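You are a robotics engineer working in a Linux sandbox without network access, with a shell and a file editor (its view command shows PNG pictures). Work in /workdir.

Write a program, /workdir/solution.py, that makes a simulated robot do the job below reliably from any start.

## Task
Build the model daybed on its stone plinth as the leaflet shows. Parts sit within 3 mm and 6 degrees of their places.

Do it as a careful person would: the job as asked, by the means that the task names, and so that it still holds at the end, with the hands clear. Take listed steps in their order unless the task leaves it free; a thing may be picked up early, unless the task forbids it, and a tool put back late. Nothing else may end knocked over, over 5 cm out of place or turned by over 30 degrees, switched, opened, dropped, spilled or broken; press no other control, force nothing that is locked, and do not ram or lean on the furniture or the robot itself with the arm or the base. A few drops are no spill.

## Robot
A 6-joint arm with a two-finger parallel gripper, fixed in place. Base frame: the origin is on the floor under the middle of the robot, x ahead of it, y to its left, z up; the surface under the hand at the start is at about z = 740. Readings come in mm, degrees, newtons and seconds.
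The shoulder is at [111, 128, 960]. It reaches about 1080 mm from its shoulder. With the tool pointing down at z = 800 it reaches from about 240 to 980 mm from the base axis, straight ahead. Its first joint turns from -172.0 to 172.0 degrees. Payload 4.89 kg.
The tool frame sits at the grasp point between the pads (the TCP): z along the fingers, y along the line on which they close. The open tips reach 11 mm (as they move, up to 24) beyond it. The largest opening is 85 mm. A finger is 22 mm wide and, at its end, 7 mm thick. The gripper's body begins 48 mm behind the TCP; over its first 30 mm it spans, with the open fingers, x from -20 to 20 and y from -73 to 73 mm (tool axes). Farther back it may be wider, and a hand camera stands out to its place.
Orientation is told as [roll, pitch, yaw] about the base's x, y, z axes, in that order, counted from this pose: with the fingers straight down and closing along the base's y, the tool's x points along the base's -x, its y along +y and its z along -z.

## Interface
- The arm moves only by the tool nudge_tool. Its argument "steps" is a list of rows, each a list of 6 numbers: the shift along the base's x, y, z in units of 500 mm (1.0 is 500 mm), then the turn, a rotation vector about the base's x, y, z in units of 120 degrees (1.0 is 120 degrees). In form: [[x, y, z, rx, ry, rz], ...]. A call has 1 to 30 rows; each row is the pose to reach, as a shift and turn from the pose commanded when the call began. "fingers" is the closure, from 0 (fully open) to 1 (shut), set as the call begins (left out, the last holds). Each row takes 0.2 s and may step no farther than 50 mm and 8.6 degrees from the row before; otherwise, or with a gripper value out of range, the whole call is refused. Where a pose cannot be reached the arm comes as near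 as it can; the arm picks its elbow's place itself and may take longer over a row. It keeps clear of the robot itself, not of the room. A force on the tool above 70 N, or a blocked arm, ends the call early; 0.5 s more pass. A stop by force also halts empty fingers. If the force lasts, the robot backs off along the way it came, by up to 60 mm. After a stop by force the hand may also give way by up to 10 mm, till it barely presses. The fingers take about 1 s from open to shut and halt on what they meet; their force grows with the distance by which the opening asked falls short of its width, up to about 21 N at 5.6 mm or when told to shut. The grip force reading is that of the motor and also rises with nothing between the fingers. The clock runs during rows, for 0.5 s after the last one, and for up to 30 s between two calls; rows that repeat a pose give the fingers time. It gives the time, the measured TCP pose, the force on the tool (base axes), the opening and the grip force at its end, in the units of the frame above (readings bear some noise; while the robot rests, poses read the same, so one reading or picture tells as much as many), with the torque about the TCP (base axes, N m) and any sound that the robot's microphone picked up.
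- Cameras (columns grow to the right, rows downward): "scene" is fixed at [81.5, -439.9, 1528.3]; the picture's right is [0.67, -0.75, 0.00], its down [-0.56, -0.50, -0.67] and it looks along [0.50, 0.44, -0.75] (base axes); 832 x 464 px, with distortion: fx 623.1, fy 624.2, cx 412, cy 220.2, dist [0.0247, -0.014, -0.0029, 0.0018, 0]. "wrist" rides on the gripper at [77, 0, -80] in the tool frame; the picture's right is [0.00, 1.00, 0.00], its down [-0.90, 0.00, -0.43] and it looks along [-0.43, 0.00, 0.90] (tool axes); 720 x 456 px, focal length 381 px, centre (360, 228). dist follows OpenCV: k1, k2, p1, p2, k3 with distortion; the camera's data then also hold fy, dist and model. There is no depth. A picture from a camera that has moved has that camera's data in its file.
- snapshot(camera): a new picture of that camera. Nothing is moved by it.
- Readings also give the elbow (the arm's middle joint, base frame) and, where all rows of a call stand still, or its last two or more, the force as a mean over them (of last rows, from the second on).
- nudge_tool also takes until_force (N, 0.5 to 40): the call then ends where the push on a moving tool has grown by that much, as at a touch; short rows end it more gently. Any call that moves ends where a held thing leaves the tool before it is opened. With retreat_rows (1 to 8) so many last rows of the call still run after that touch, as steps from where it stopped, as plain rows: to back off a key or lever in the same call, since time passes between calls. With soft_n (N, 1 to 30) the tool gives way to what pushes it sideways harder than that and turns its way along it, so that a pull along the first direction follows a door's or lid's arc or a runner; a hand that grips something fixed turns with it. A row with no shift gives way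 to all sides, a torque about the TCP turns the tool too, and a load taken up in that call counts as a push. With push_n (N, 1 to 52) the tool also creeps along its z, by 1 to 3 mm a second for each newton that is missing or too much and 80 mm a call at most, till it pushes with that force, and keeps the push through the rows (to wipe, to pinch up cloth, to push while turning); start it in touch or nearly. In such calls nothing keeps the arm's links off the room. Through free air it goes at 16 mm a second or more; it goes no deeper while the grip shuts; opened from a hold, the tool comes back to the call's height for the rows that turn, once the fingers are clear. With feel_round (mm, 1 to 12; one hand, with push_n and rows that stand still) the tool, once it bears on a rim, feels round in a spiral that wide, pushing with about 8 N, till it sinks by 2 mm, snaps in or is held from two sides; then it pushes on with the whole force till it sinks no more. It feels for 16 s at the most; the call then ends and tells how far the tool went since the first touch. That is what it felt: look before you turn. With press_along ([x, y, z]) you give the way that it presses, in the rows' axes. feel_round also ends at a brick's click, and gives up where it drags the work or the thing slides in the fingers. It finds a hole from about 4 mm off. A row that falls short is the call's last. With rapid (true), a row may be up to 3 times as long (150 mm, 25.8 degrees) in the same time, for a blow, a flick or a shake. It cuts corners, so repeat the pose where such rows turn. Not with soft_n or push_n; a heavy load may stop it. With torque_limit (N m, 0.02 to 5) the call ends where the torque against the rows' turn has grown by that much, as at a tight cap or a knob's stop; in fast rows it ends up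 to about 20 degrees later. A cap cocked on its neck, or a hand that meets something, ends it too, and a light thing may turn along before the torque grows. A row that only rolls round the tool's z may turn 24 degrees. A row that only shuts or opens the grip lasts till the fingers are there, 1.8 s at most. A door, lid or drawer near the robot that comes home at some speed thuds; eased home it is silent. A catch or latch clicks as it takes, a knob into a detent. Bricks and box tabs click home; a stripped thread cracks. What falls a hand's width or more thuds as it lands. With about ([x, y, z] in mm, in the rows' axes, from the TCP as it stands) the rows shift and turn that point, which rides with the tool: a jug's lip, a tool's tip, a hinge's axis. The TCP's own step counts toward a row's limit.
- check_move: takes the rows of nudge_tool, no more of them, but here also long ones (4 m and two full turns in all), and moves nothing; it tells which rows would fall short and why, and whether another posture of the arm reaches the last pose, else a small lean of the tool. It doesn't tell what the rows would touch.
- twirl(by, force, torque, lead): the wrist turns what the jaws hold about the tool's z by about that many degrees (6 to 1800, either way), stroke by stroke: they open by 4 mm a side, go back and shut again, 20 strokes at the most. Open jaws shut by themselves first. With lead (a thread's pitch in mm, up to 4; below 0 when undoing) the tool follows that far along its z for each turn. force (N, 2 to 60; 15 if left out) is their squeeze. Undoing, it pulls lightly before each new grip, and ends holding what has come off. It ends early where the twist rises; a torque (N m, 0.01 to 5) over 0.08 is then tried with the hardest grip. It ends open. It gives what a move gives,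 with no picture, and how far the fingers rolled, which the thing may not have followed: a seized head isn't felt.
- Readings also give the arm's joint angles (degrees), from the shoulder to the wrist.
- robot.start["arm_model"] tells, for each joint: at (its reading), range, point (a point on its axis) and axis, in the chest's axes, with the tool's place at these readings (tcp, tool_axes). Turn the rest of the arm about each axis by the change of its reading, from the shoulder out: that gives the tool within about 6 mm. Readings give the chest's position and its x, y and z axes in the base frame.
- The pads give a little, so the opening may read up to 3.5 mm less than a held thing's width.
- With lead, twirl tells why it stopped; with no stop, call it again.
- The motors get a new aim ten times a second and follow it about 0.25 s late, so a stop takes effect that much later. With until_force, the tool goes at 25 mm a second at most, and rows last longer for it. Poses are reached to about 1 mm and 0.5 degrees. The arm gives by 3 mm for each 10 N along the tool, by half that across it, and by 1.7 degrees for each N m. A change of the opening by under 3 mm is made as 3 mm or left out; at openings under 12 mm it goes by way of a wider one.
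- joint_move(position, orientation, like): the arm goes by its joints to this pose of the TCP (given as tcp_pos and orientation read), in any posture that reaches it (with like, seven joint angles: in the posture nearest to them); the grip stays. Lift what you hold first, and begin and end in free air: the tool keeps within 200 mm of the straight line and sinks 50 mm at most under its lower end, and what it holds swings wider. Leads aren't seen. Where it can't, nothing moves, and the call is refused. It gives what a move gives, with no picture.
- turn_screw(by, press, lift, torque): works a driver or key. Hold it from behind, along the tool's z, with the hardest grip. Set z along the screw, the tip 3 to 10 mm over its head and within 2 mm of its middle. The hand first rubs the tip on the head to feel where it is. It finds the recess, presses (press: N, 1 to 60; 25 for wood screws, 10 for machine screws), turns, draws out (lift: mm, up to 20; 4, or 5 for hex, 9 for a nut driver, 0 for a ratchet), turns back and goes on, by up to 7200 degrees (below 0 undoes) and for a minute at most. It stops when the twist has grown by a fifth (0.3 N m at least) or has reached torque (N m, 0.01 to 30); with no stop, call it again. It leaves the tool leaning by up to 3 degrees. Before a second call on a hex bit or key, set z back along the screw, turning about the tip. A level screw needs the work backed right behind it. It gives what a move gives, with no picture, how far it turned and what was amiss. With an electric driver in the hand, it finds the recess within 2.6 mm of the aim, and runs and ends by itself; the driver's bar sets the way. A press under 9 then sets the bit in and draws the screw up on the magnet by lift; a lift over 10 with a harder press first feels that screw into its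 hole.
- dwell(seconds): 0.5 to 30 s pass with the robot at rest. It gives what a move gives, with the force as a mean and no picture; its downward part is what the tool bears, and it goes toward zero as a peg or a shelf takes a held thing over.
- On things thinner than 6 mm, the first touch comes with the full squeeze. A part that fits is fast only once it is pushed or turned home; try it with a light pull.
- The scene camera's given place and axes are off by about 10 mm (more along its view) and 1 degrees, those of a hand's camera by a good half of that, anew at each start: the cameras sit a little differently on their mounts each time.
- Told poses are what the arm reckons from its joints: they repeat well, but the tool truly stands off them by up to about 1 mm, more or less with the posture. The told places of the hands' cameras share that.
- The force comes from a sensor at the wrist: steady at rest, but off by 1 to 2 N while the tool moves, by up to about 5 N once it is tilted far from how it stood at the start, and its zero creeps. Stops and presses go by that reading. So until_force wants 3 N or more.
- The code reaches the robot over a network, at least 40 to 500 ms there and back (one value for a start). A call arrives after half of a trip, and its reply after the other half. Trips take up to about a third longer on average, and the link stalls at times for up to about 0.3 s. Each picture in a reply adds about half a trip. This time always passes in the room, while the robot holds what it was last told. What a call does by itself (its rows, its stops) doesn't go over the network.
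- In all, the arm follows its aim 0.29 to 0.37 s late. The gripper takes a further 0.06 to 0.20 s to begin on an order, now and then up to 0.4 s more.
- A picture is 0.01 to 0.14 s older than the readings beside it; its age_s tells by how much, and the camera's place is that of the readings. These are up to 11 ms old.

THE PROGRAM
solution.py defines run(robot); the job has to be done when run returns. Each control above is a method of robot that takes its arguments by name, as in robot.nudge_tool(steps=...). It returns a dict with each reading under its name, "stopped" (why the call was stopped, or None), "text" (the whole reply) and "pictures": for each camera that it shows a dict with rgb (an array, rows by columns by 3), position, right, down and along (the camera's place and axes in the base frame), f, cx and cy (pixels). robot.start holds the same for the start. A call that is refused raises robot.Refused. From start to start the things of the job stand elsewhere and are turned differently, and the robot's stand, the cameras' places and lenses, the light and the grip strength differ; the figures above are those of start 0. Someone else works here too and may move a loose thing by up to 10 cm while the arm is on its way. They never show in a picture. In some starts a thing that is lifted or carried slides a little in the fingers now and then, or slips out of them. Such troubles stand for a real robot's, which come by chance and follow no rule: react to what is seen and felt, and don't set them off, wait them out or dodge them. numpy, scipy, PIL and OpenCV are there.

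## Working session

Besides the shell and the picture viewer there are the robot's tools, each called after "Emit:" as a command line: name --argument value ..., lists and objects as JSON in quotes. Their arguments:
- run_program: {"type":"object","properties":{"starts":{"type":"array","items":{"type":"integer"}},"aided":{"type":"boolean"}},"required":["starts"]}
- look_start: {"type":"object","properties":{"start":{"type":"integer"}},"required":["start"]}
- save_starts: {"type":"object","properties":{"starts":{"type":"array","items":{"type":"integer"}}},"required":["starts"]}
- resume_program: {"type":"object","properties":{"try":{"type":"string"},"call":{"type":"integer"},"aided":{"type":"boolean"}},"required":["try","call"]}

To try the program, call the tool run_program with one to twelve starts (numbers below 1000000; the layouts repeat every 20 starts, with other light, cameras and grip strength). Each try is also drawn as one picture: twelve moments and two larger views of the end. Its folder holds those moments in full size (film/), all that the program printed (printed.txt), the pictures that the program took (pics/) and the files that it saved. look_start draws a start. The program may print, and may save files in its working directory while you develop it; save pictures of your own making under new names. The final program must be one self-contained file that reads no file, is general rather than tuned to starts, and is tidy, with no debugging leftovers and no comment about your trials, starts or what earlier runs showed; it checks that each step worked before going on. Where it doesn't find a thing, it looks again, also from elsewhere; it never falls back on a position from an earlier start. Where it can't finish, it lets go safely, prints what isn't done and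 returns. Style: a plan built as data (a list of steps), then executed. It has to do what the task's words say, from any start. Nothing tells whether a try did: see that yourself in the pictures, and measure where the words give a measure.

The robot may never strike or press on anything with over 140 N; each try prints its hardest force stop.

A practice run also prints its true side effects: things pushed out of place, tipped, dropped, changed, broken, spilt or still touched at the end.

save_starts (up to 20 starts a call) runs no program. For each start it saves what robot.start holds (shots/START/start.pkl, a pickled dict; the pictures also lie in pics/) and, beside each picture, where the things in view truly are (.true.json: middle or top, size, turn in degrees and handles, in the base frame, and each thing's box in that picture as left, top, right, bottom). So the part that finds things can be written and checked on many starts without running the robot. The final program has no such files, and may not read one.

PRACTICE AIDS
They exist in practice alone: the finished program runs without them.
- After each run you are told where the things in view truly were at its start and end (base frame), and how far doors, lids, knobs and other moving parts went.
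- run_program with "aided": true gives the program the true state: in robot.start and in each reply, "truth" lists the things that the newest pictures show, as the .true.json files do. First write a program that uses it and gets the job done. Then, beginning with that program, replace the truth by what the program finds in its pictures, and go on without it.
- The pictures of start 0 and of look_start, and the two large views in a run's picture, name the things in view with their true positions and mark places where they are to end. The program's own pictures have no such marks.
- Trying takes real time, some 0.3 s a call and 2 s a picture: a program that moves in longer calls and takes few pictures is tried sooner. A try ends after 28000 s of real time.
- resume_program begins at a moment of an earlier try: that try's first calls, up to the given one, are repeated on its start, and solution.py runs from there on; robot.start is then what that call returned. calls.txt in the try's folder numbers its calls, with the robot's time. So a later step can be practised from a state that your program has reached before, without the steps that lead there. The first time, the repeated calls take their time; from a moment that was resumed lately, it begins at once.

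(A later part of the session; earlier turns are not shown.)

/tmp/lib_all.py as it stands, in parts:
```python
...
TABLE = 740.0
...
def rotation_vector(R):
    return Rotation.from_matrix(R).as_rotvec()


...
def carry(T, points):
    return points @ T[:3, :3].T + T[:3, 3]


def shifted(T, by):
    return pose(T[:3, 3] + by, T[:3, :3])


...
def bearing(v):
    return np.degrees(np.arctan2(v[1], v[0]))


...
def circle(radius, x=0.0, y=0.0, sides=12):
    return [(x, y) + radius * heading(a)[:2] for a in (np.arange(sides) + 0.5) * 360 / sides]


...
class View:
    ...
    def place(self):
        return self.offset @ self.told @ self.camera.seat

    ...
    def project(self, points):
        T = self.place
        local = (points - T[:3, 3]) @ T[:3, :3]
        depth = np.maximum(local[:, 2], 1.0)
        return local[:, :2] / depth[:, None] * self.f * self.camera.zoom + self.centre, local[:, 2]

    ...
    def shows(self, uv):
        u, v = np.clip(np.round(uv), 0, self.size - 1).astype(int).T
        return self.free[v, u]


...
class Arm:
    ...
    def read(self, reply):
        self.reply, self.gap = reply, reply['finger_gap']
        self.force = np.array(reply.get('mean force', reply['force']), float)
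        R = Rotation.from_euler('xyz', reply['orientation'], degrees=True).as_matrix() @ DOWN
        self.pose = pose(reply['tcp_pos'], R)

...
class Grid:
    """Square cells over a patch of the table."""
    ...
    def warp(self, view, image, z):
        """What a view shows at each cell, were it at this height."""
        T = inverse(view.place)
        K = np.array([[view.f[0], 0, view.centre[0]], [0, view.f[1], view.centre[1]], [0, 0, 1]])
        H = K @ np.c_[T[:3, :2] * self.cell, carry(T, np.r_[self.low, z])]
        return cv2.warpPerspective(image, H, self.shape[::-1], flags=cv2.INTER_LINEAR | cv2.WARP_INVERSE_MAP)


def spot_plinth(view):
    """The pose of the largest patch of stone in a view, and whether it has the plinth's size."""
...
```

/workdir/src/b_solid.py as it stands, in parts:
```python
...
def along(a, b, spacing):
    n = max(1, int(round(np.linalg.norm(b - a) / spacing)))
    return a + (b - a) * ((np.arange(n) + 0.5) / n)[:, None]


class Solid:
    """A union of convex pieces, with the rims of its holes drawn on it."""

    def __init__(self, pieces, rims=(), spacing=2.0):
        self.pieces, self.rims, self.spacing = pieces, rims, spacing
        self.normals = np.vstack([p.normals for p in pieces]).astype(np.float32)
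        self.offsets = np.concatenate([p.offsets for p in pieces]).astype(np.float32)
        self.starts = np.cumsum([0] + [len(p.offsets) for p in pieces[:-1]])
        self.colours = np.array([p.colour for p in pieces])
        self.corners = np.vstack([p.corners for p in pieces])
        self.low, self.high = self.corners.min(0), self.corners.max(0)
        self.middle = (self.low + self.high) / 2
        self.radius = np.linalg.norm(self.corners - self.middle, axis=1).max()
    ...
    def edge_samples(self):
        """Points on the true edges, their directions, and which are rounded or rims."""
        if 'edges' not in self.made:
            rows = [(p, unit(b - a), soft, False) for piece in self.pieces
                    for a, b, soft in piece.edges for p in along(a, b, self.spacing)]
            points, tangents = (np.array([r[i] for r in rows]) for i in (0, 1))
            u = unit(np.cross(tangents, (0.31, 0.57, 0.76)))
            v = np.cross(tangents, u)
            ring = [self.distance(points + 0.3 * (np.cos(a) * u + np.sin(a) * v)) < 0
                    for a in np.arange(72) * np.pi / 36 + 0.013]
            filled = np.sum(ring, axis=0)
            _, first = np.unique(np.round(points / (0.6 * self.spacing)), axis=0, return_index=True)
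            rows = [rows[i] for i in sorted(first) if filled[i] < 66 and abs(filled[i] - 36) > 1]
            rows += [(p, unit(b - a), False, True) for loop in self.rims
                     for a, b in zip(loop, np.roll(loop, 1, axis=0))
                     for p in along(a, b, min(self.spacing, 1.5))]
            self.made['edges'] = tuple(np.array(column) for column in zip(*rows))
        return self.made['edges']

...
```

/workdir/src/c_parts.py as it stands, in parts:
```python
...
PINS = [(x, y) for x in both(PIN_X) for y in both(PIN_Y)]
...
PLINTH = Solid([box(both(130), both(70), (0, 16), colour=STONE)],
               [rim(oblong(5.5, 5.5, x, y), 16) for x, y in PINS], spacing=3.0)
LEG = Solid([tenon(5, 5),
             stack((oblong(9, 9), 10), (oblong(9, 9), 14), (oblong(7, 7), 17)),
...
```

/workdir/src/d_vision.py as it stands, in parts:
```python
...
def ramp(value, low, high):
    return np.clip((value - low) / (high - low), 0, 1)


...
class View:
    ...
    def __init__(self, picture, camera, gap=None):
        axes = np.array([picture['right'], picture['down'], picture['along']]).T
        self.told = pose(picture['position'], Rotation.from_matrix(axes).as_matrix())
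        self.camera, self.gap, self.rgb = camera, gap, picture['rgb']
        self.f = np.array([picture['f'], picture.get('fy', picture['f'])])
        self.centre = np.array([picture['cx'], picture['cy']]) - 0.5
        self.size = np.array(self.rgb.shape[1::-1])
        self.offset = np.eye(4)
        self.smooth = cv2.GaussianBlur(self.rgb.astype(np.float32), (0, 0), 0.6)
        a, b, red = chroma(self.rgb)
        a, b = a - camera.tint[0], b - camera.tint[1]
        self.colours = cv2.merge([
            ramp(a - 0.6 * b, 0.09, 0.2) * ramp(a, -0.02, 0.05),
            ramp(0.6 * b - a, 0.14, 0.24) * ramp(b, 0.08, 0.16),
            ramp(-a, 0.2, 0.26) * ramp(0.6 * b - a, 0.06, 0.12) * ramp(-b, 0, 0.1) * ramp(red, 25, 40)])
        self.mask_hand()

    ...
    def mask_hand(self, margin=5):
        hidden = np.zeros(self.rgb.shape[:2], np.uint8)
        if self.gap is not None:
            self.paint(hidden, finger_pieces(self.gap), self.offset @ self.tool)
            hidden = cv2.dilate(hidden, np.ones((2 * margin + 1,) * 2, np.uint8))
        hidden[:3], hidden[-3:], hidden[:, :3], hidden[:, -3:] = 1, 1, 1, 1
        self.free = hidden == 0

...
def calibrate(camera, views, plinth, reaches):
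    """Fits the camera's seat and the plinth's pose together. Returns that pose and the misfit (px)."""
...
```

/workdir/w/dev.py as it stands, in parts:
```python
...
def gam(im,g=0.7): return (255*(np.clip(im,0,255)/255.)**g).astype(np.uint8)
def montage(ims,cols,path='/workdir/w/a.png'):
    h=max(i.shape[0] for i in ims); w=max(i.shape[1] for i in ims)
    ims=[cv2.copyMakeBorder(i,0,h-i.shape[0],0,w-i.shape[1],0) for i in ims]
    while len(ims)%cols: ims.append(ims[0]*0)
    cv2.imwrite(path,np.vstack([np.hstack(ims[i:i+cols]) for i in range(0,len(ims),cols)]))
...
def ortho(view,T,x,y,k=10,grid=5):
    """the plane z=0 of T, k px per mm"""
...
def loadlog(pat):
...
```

View /workdir/w/a.png

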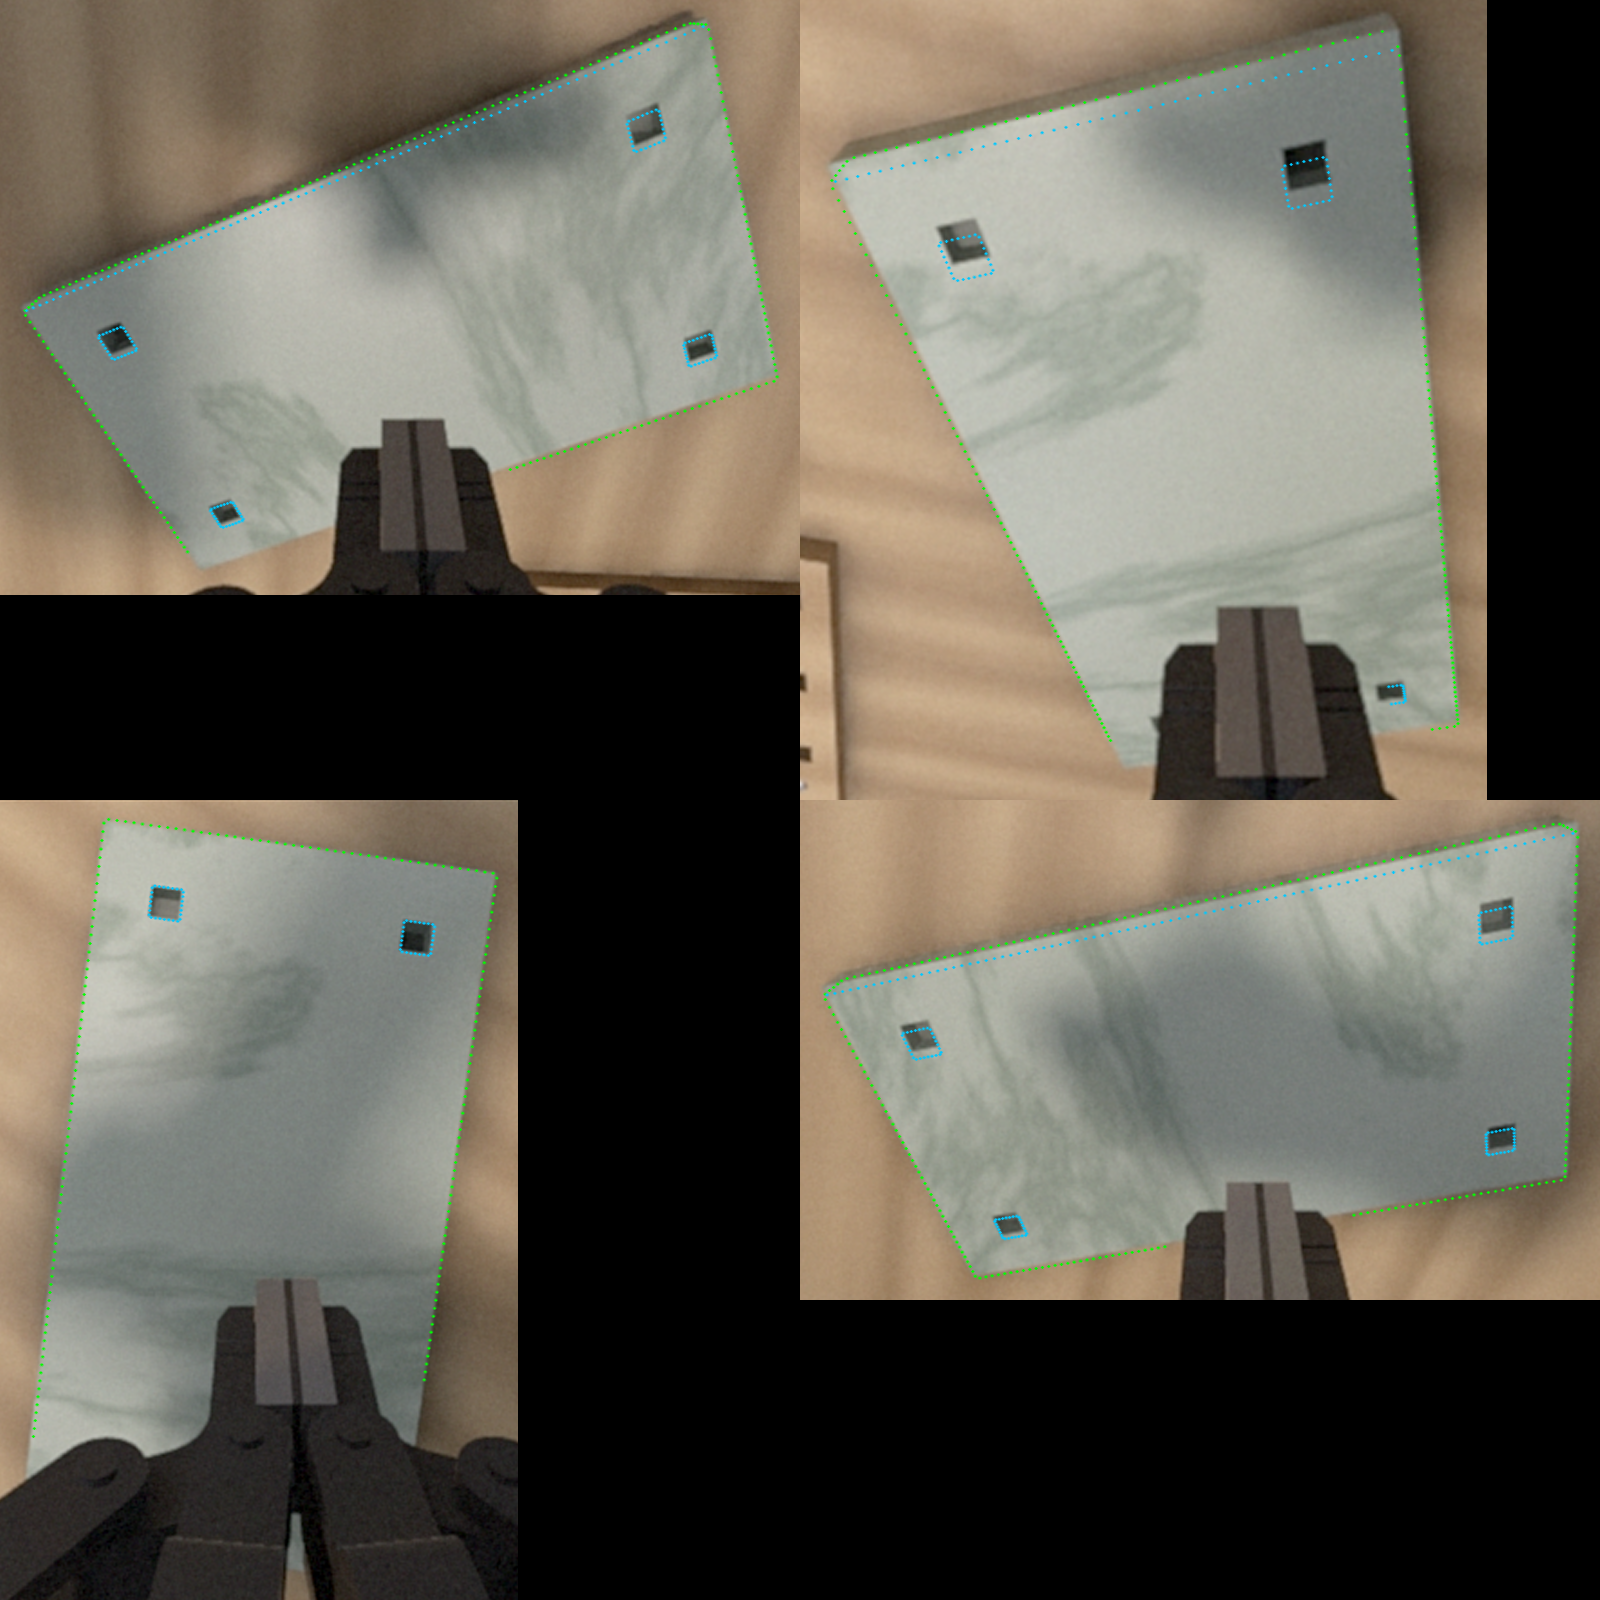

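```bash
cd /workdir && python3 - <<'EOF'
import re
def sub(f,a,b):
    s=open(f).read(); assert s.count(a)==1,(f,a,s.count(a)); open(f,'w').write(s.replace(a,b))
sub('src/b_solid.py','''    """A union of convex pieces, with the rims of its holes drawn on it."""

    def __init__(self, pieces, rims=(), spacing=2.0):
        self.pieces, self.rims, self.spacing = pieces, rims, spacing''','''    """A union of convex pieces, with the rims of its holes. Edges under `sunk` are not looked for."""

    def __init__(self, pieces, rims=(), spacing=2.0, sunk=-1.0):
        self.pieces, self.rims, self.spacing, self.sunk = pieces, rims, spacing, sunk''')
sub('src/b_solid.py','''for p in along(a, b, self.spacing)]
            points''','''for p in along(a, b, self.spacing) if p[2] > self.sunk]
            points''')
sub('src/c_parts.py',"for x, y in PINS], spacing=3.0)\nLEG","for x, y in PINS], spacing=3.0, sunk=15)\nLEG")
sub('src/d_vision.py',"ramp(-a, 0.2, 0.26) * ramp(0.6 * b - a, 0.06, 0.12) * ramp(-b, 0, 0.1) * ramp(red, 25, 40)","ramp(-a, 0.12, 0.18) * ramp(0.6 * b - a, 0.02, 0.06) * ramp(-b, 0, 0.1) * ramp(red, 25, 40)")
EOF
cat > w/sub.py <<'EOF'
def sub(f,a,b):
    f='/workdir/src/'+f if not f.startswith('/') else f
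    s=open(f).read(); assert s.count(a)==1,(f,a,s.count(a)); open(f,'w').write(s.replace(a,b))
EOF
cat > w/t.py <<'EOF'
exec(open('/workdir/w/dev.py').read())
for st in (0,1,4,7):
  D,cam=loadlog(f'009_start{st}')
  V=D['over'][1:]+D['cal']
  P=spot_plinth(V[0])[0]
  P,e=calibrate(cam,V,P,(20,14,10,8,4,3,2,2)); print(P[:3,3],bearing(P[:3,0]),cam.seat[:3,3],np.degrees(rotation_vector(cam.seat[:3,:3])),e)
  if st==4:
    for v in D['survey']: v.mask_hand()
    montage([cv2.resize(gam(v.rgb[::-1,::-1,::-1],.8),None,fx=.66,fy=.66,interpolation=cv2.INTER_AREA) for v in D['survey'][:5]+D['survey'][5:10]+D['survey'][11:]],4)
EOF
python3 w/t.py
```

```text
[573.42  80.76 739.72] 88.61333047252099 [  0.02   0.01 -10.27] [-0.5  -0.46  0.3 ] 0.1907388416479571
[595.46 139.27 739.51] 26.0638028095827 [-5.83  2.9  -7.94] [-0.4   0.33 -0.01] 0.278067491968996
[575.84  96.55 739.47] 89.00884806651504 [-5.7   6.4  -1.57] [-0.47 -0.27 -0.22] 0.23345276969636072
[ 507.95 -461.7   740.09] 45.166395925628535 [-0.87 -3.14  9.41] [-0.26 -0.36 -0.42] 0.19653472776981487
```

View /workdir/w/a.png

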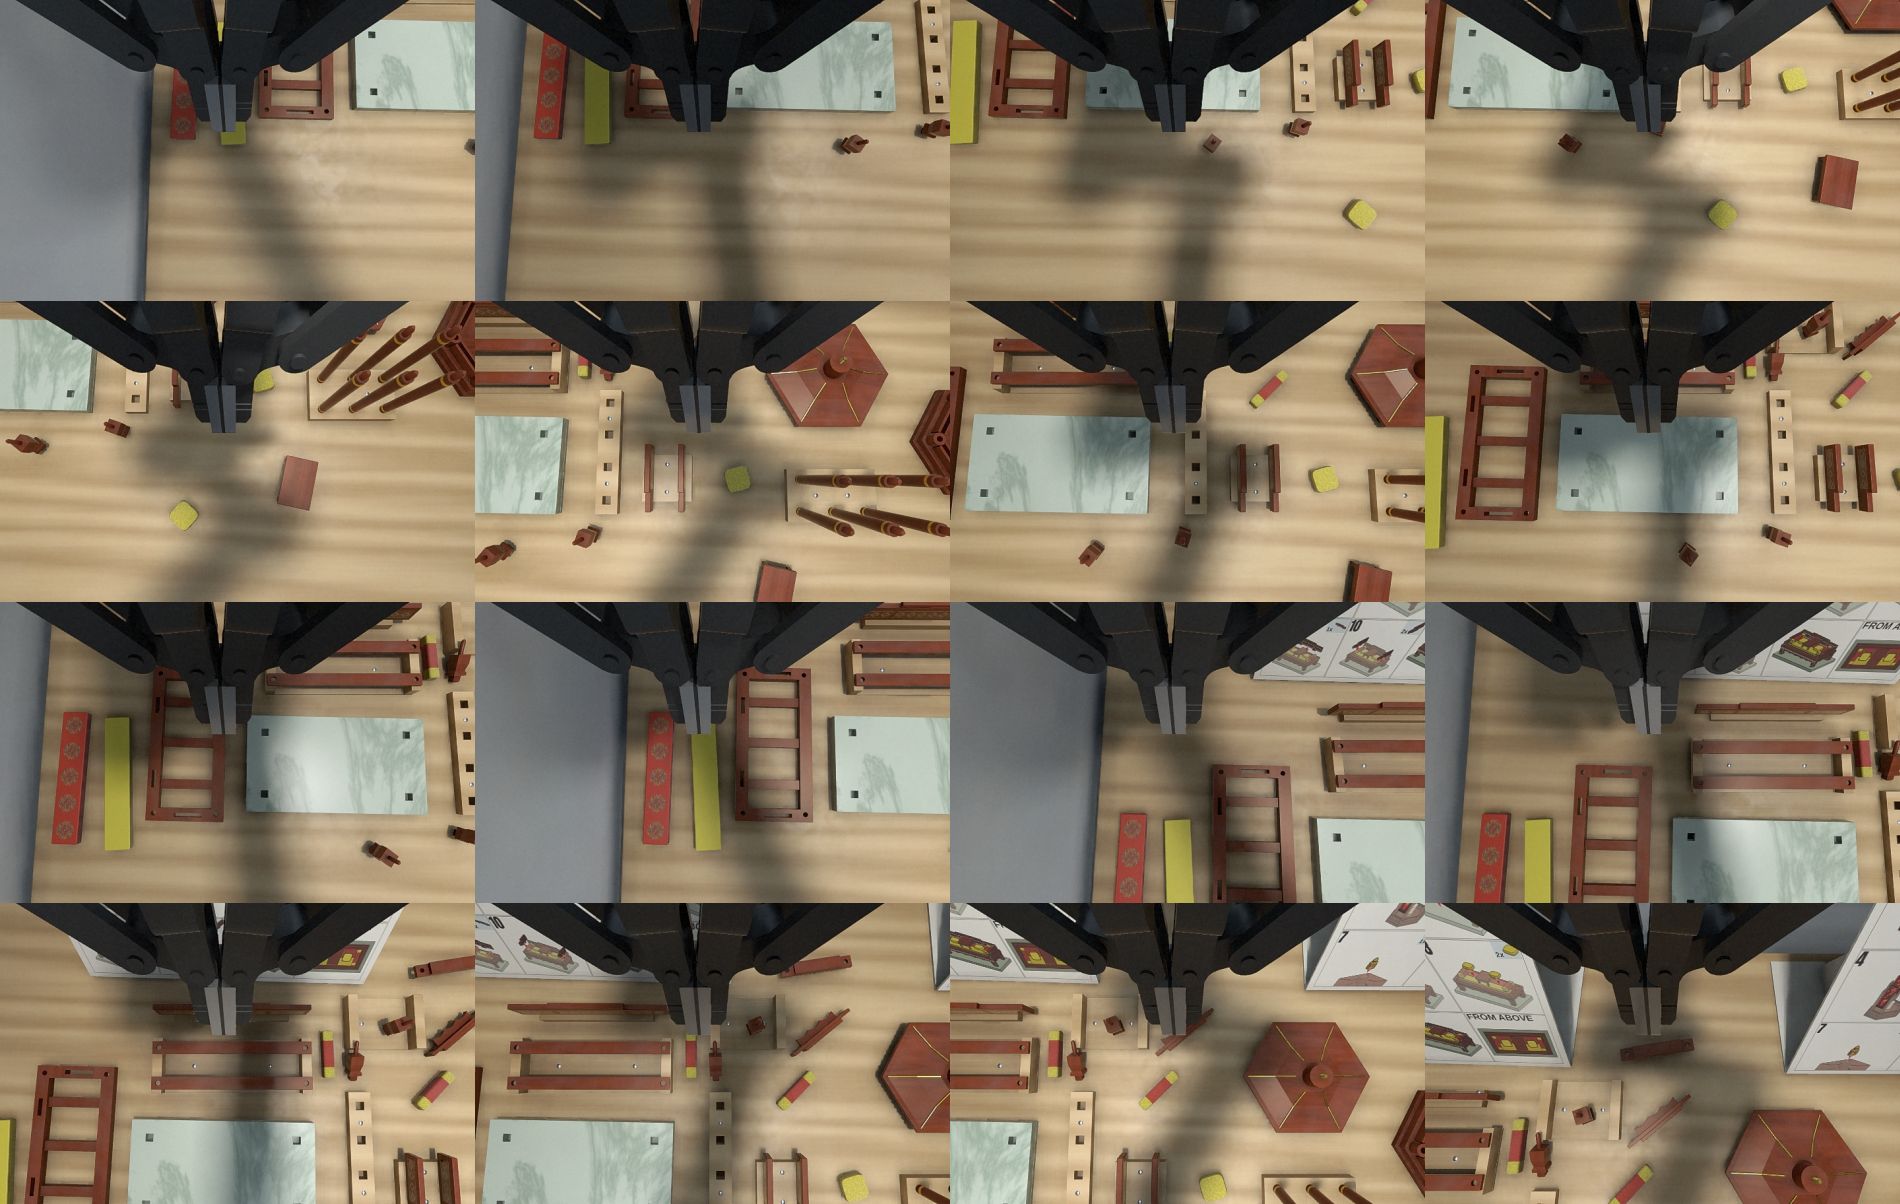

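```bash
cd /workdir && cat >> w/dev.py <<'EOF'
def loadsurvey(st,run='0*'):
    D,cam=loadlog(f'{run}_start{st}')
    V=D['over'][1:]+D['cal']
    P=spot_plinth(V[0])[0]
    P,e=calibrate(cam,V,P,(20,14,10,8,4,3,2,2)); D['P']=P; D['err']=e
    for v in D['survey']+D['over']: v.mask_hand()
    return D,cam
def mosaic(views,S,xr,yr,z,k=2):
    gx,gy=np.meshgrid(np.arange(xr[0],xr[1],1/k),np.arange(yr[1],yr[0],-1/k))
    pts=carry(S,np.c_[gx.ravel(),gy.ravel(),0*gx.ravel()+z]); best=np.full(len(pts),1e9); out=np.zeros((len(pts),3),np.uint8)
    for v in views:
        uv,d=v.project(pts); ok=v.shows(uv)&(d>20); c=np.linalg.norm(pts[:,:2]-v.place[:2,3],axis=1); m=ok&(c<best); best[m]=c[m]
        u=uv.reshape(*gx.shape,2).astype(np.float32)
        out[m]=cv2.remap(np.ascontiguousarray(v.rgb[:,:,::-1]),u[...,0],u[...,1],cv2.INTER_CUBIC).reshape(-1,3)[m]
    im=gam(out.reshape(*gx.shape,3),.8).copy()
    for a in np.arange(np.ceil(xr[0]/50)*50,xr[1],50):
        cv2.putText(im,'%d'%a,(int((a-xr[0])*k)-12,im.shape[0]-3),0,.4,(255,255,255))
        for b in np.arange(np.ceil(yr[0]/50)*50,yr[1],50):
            cv2.circle(im,(int(round((a-xr[0])*k)),int(round((yr[1]-b)*k))),2,(255,0,0),-1); cv2.putText(im,'%d'%b,(0,int((yr[1]-b)*k)+4),0,.4,(255,255,255))
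    return im
EOF
cat > w/t.py <<'EOF'
exec(open('/workdir/w/dev.py').read())
D,cam=loadsurvey(1,'009')
v=D['survey'][0]
for g in (0,20,40,60,85):
    v.gap=g; v.mask_hand(); print(g,v.free.mean(),v.free[228:].mean())
v.gap=0; v.mask_hand()
cv2.imwrite('w/a.png',mosaic(D['survey']+D['over'],D['S'],(-560,680),(-620,260),0,1.5))
EOF
python3 w/t.py
```

```text
0 0.8000274122807017 0.6214364035087719
20 0.7863913255360624 0.5941642300194931
40 0.7878776803118909 0.5971369395711501
60 0.7953916910331384 0.6121649610136453
85 0.8216282894736842 0.6646381578947368
```

View /workdir/w/a.png

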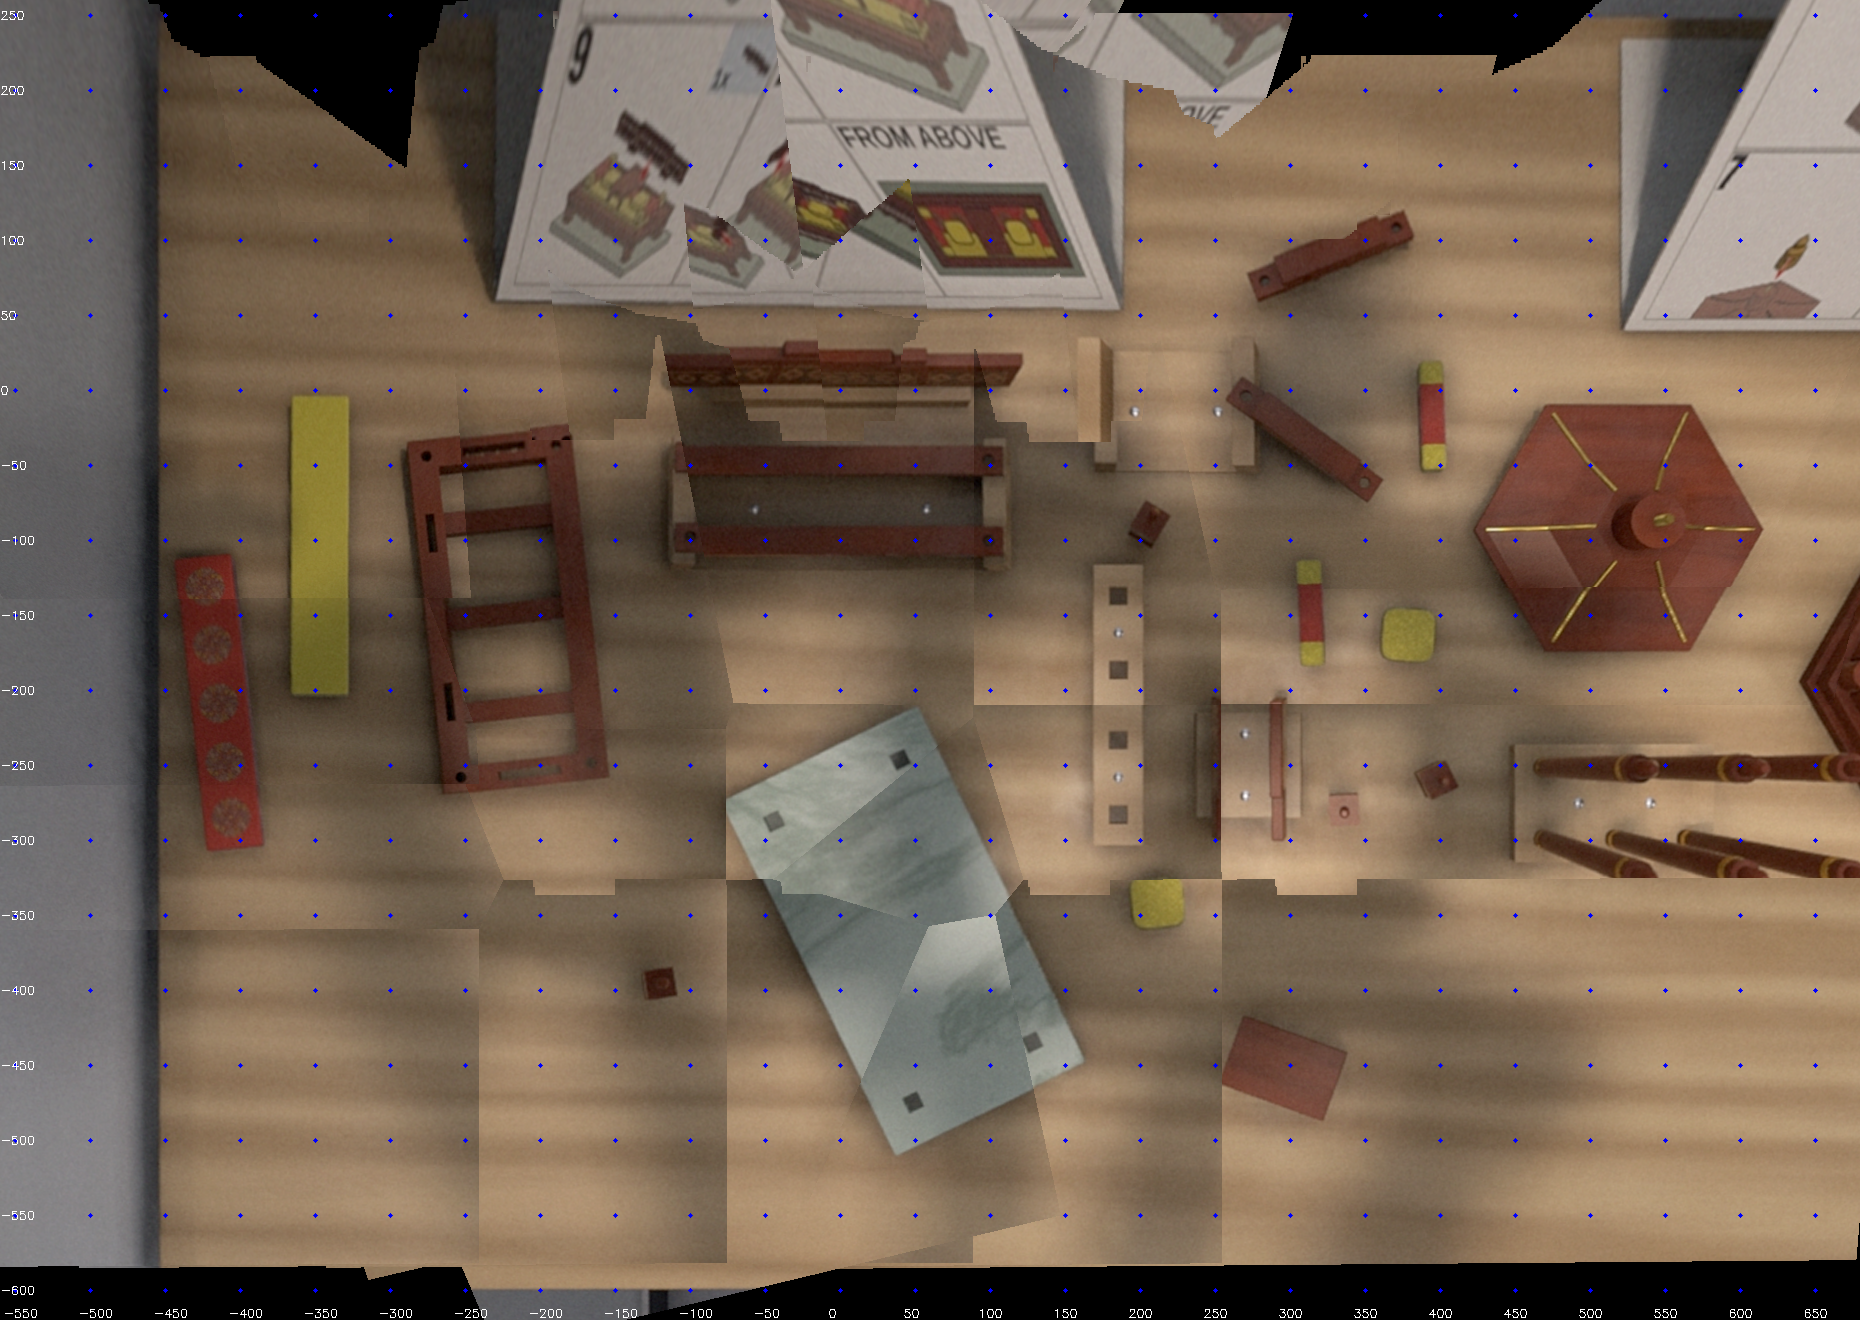

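```bash
cd /workdir && cat > w/t.py <<'EOF'
exec(open('/workdir/w/dev.py').read())
D,cam=loadsurvey(4,'009')
V=D['survey']+D['over']
grid=Grid((280,-480),(1000,580),2.0)
t=time.time()
L=[]
for z in (3,9,15,21,33,45):
    s=0
    for v in V:
        im=np.dstack([v.colours[...,:2],v.colours[...,:2].max(2),np.ones(v.free.shape,np.float32)])*v.free[...,None]
        s=s+grid.warp(v,im,TABLE+z)
    m=s[...,:3]/np.maximum(s[...,3:],1e-3)*(s[...,3:]>1.5)
    L.append(np.rot90((np.dstack([s[...,3]/30,m[...,1]**3,m[...,0]**3])*255).astype(np.uint8)[::-1]))
print(time.time()-t)
montage(L,3)
EOF
python3 w/t.py
```

```text
4.419584035873413
```

View /workdir/w/a.png

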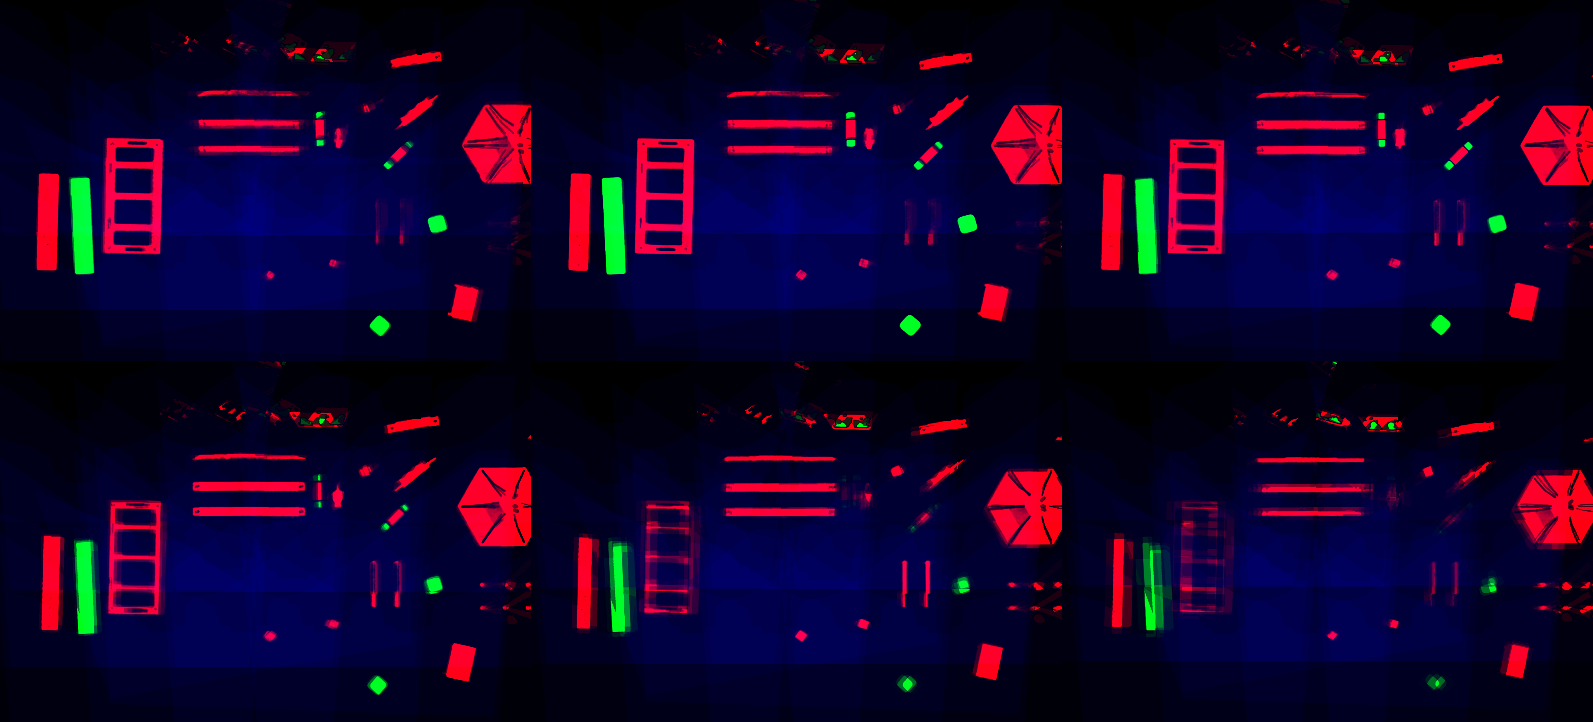

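```bash
cd /workdir && cat > w/t.py <<'EOF'
exec(open('/workdir/w/dev.py').read())
D,cam=loadsurvey(1,'009')
S=D['S']
V=D['survey']
ims=[]
for xr,yr,z in (((150,330),(-320,-100),12),((150,300),(-80,50),22),((-130,130),(-135,30),12)):
    c=carry(S,np.array([np.mean(xr),np.mean(yr),0]))
    vs=sorted([v for v in V if v.shows(v.project(c[None])[0])[0]],key=lambda v:np.linalg.norm(v.place[:3,3]-c))
    for v in (vs[0],vs[2]):
        ims.append(ortho(v,shifted(S,z*Z),xr,yr,3 if xr[0]<0 else 3.5,10))
montage([ims[i] for i in (0,1,4,2,3,5)],3)
EOF
python3 w/t.py
```

```text
(no output)
```

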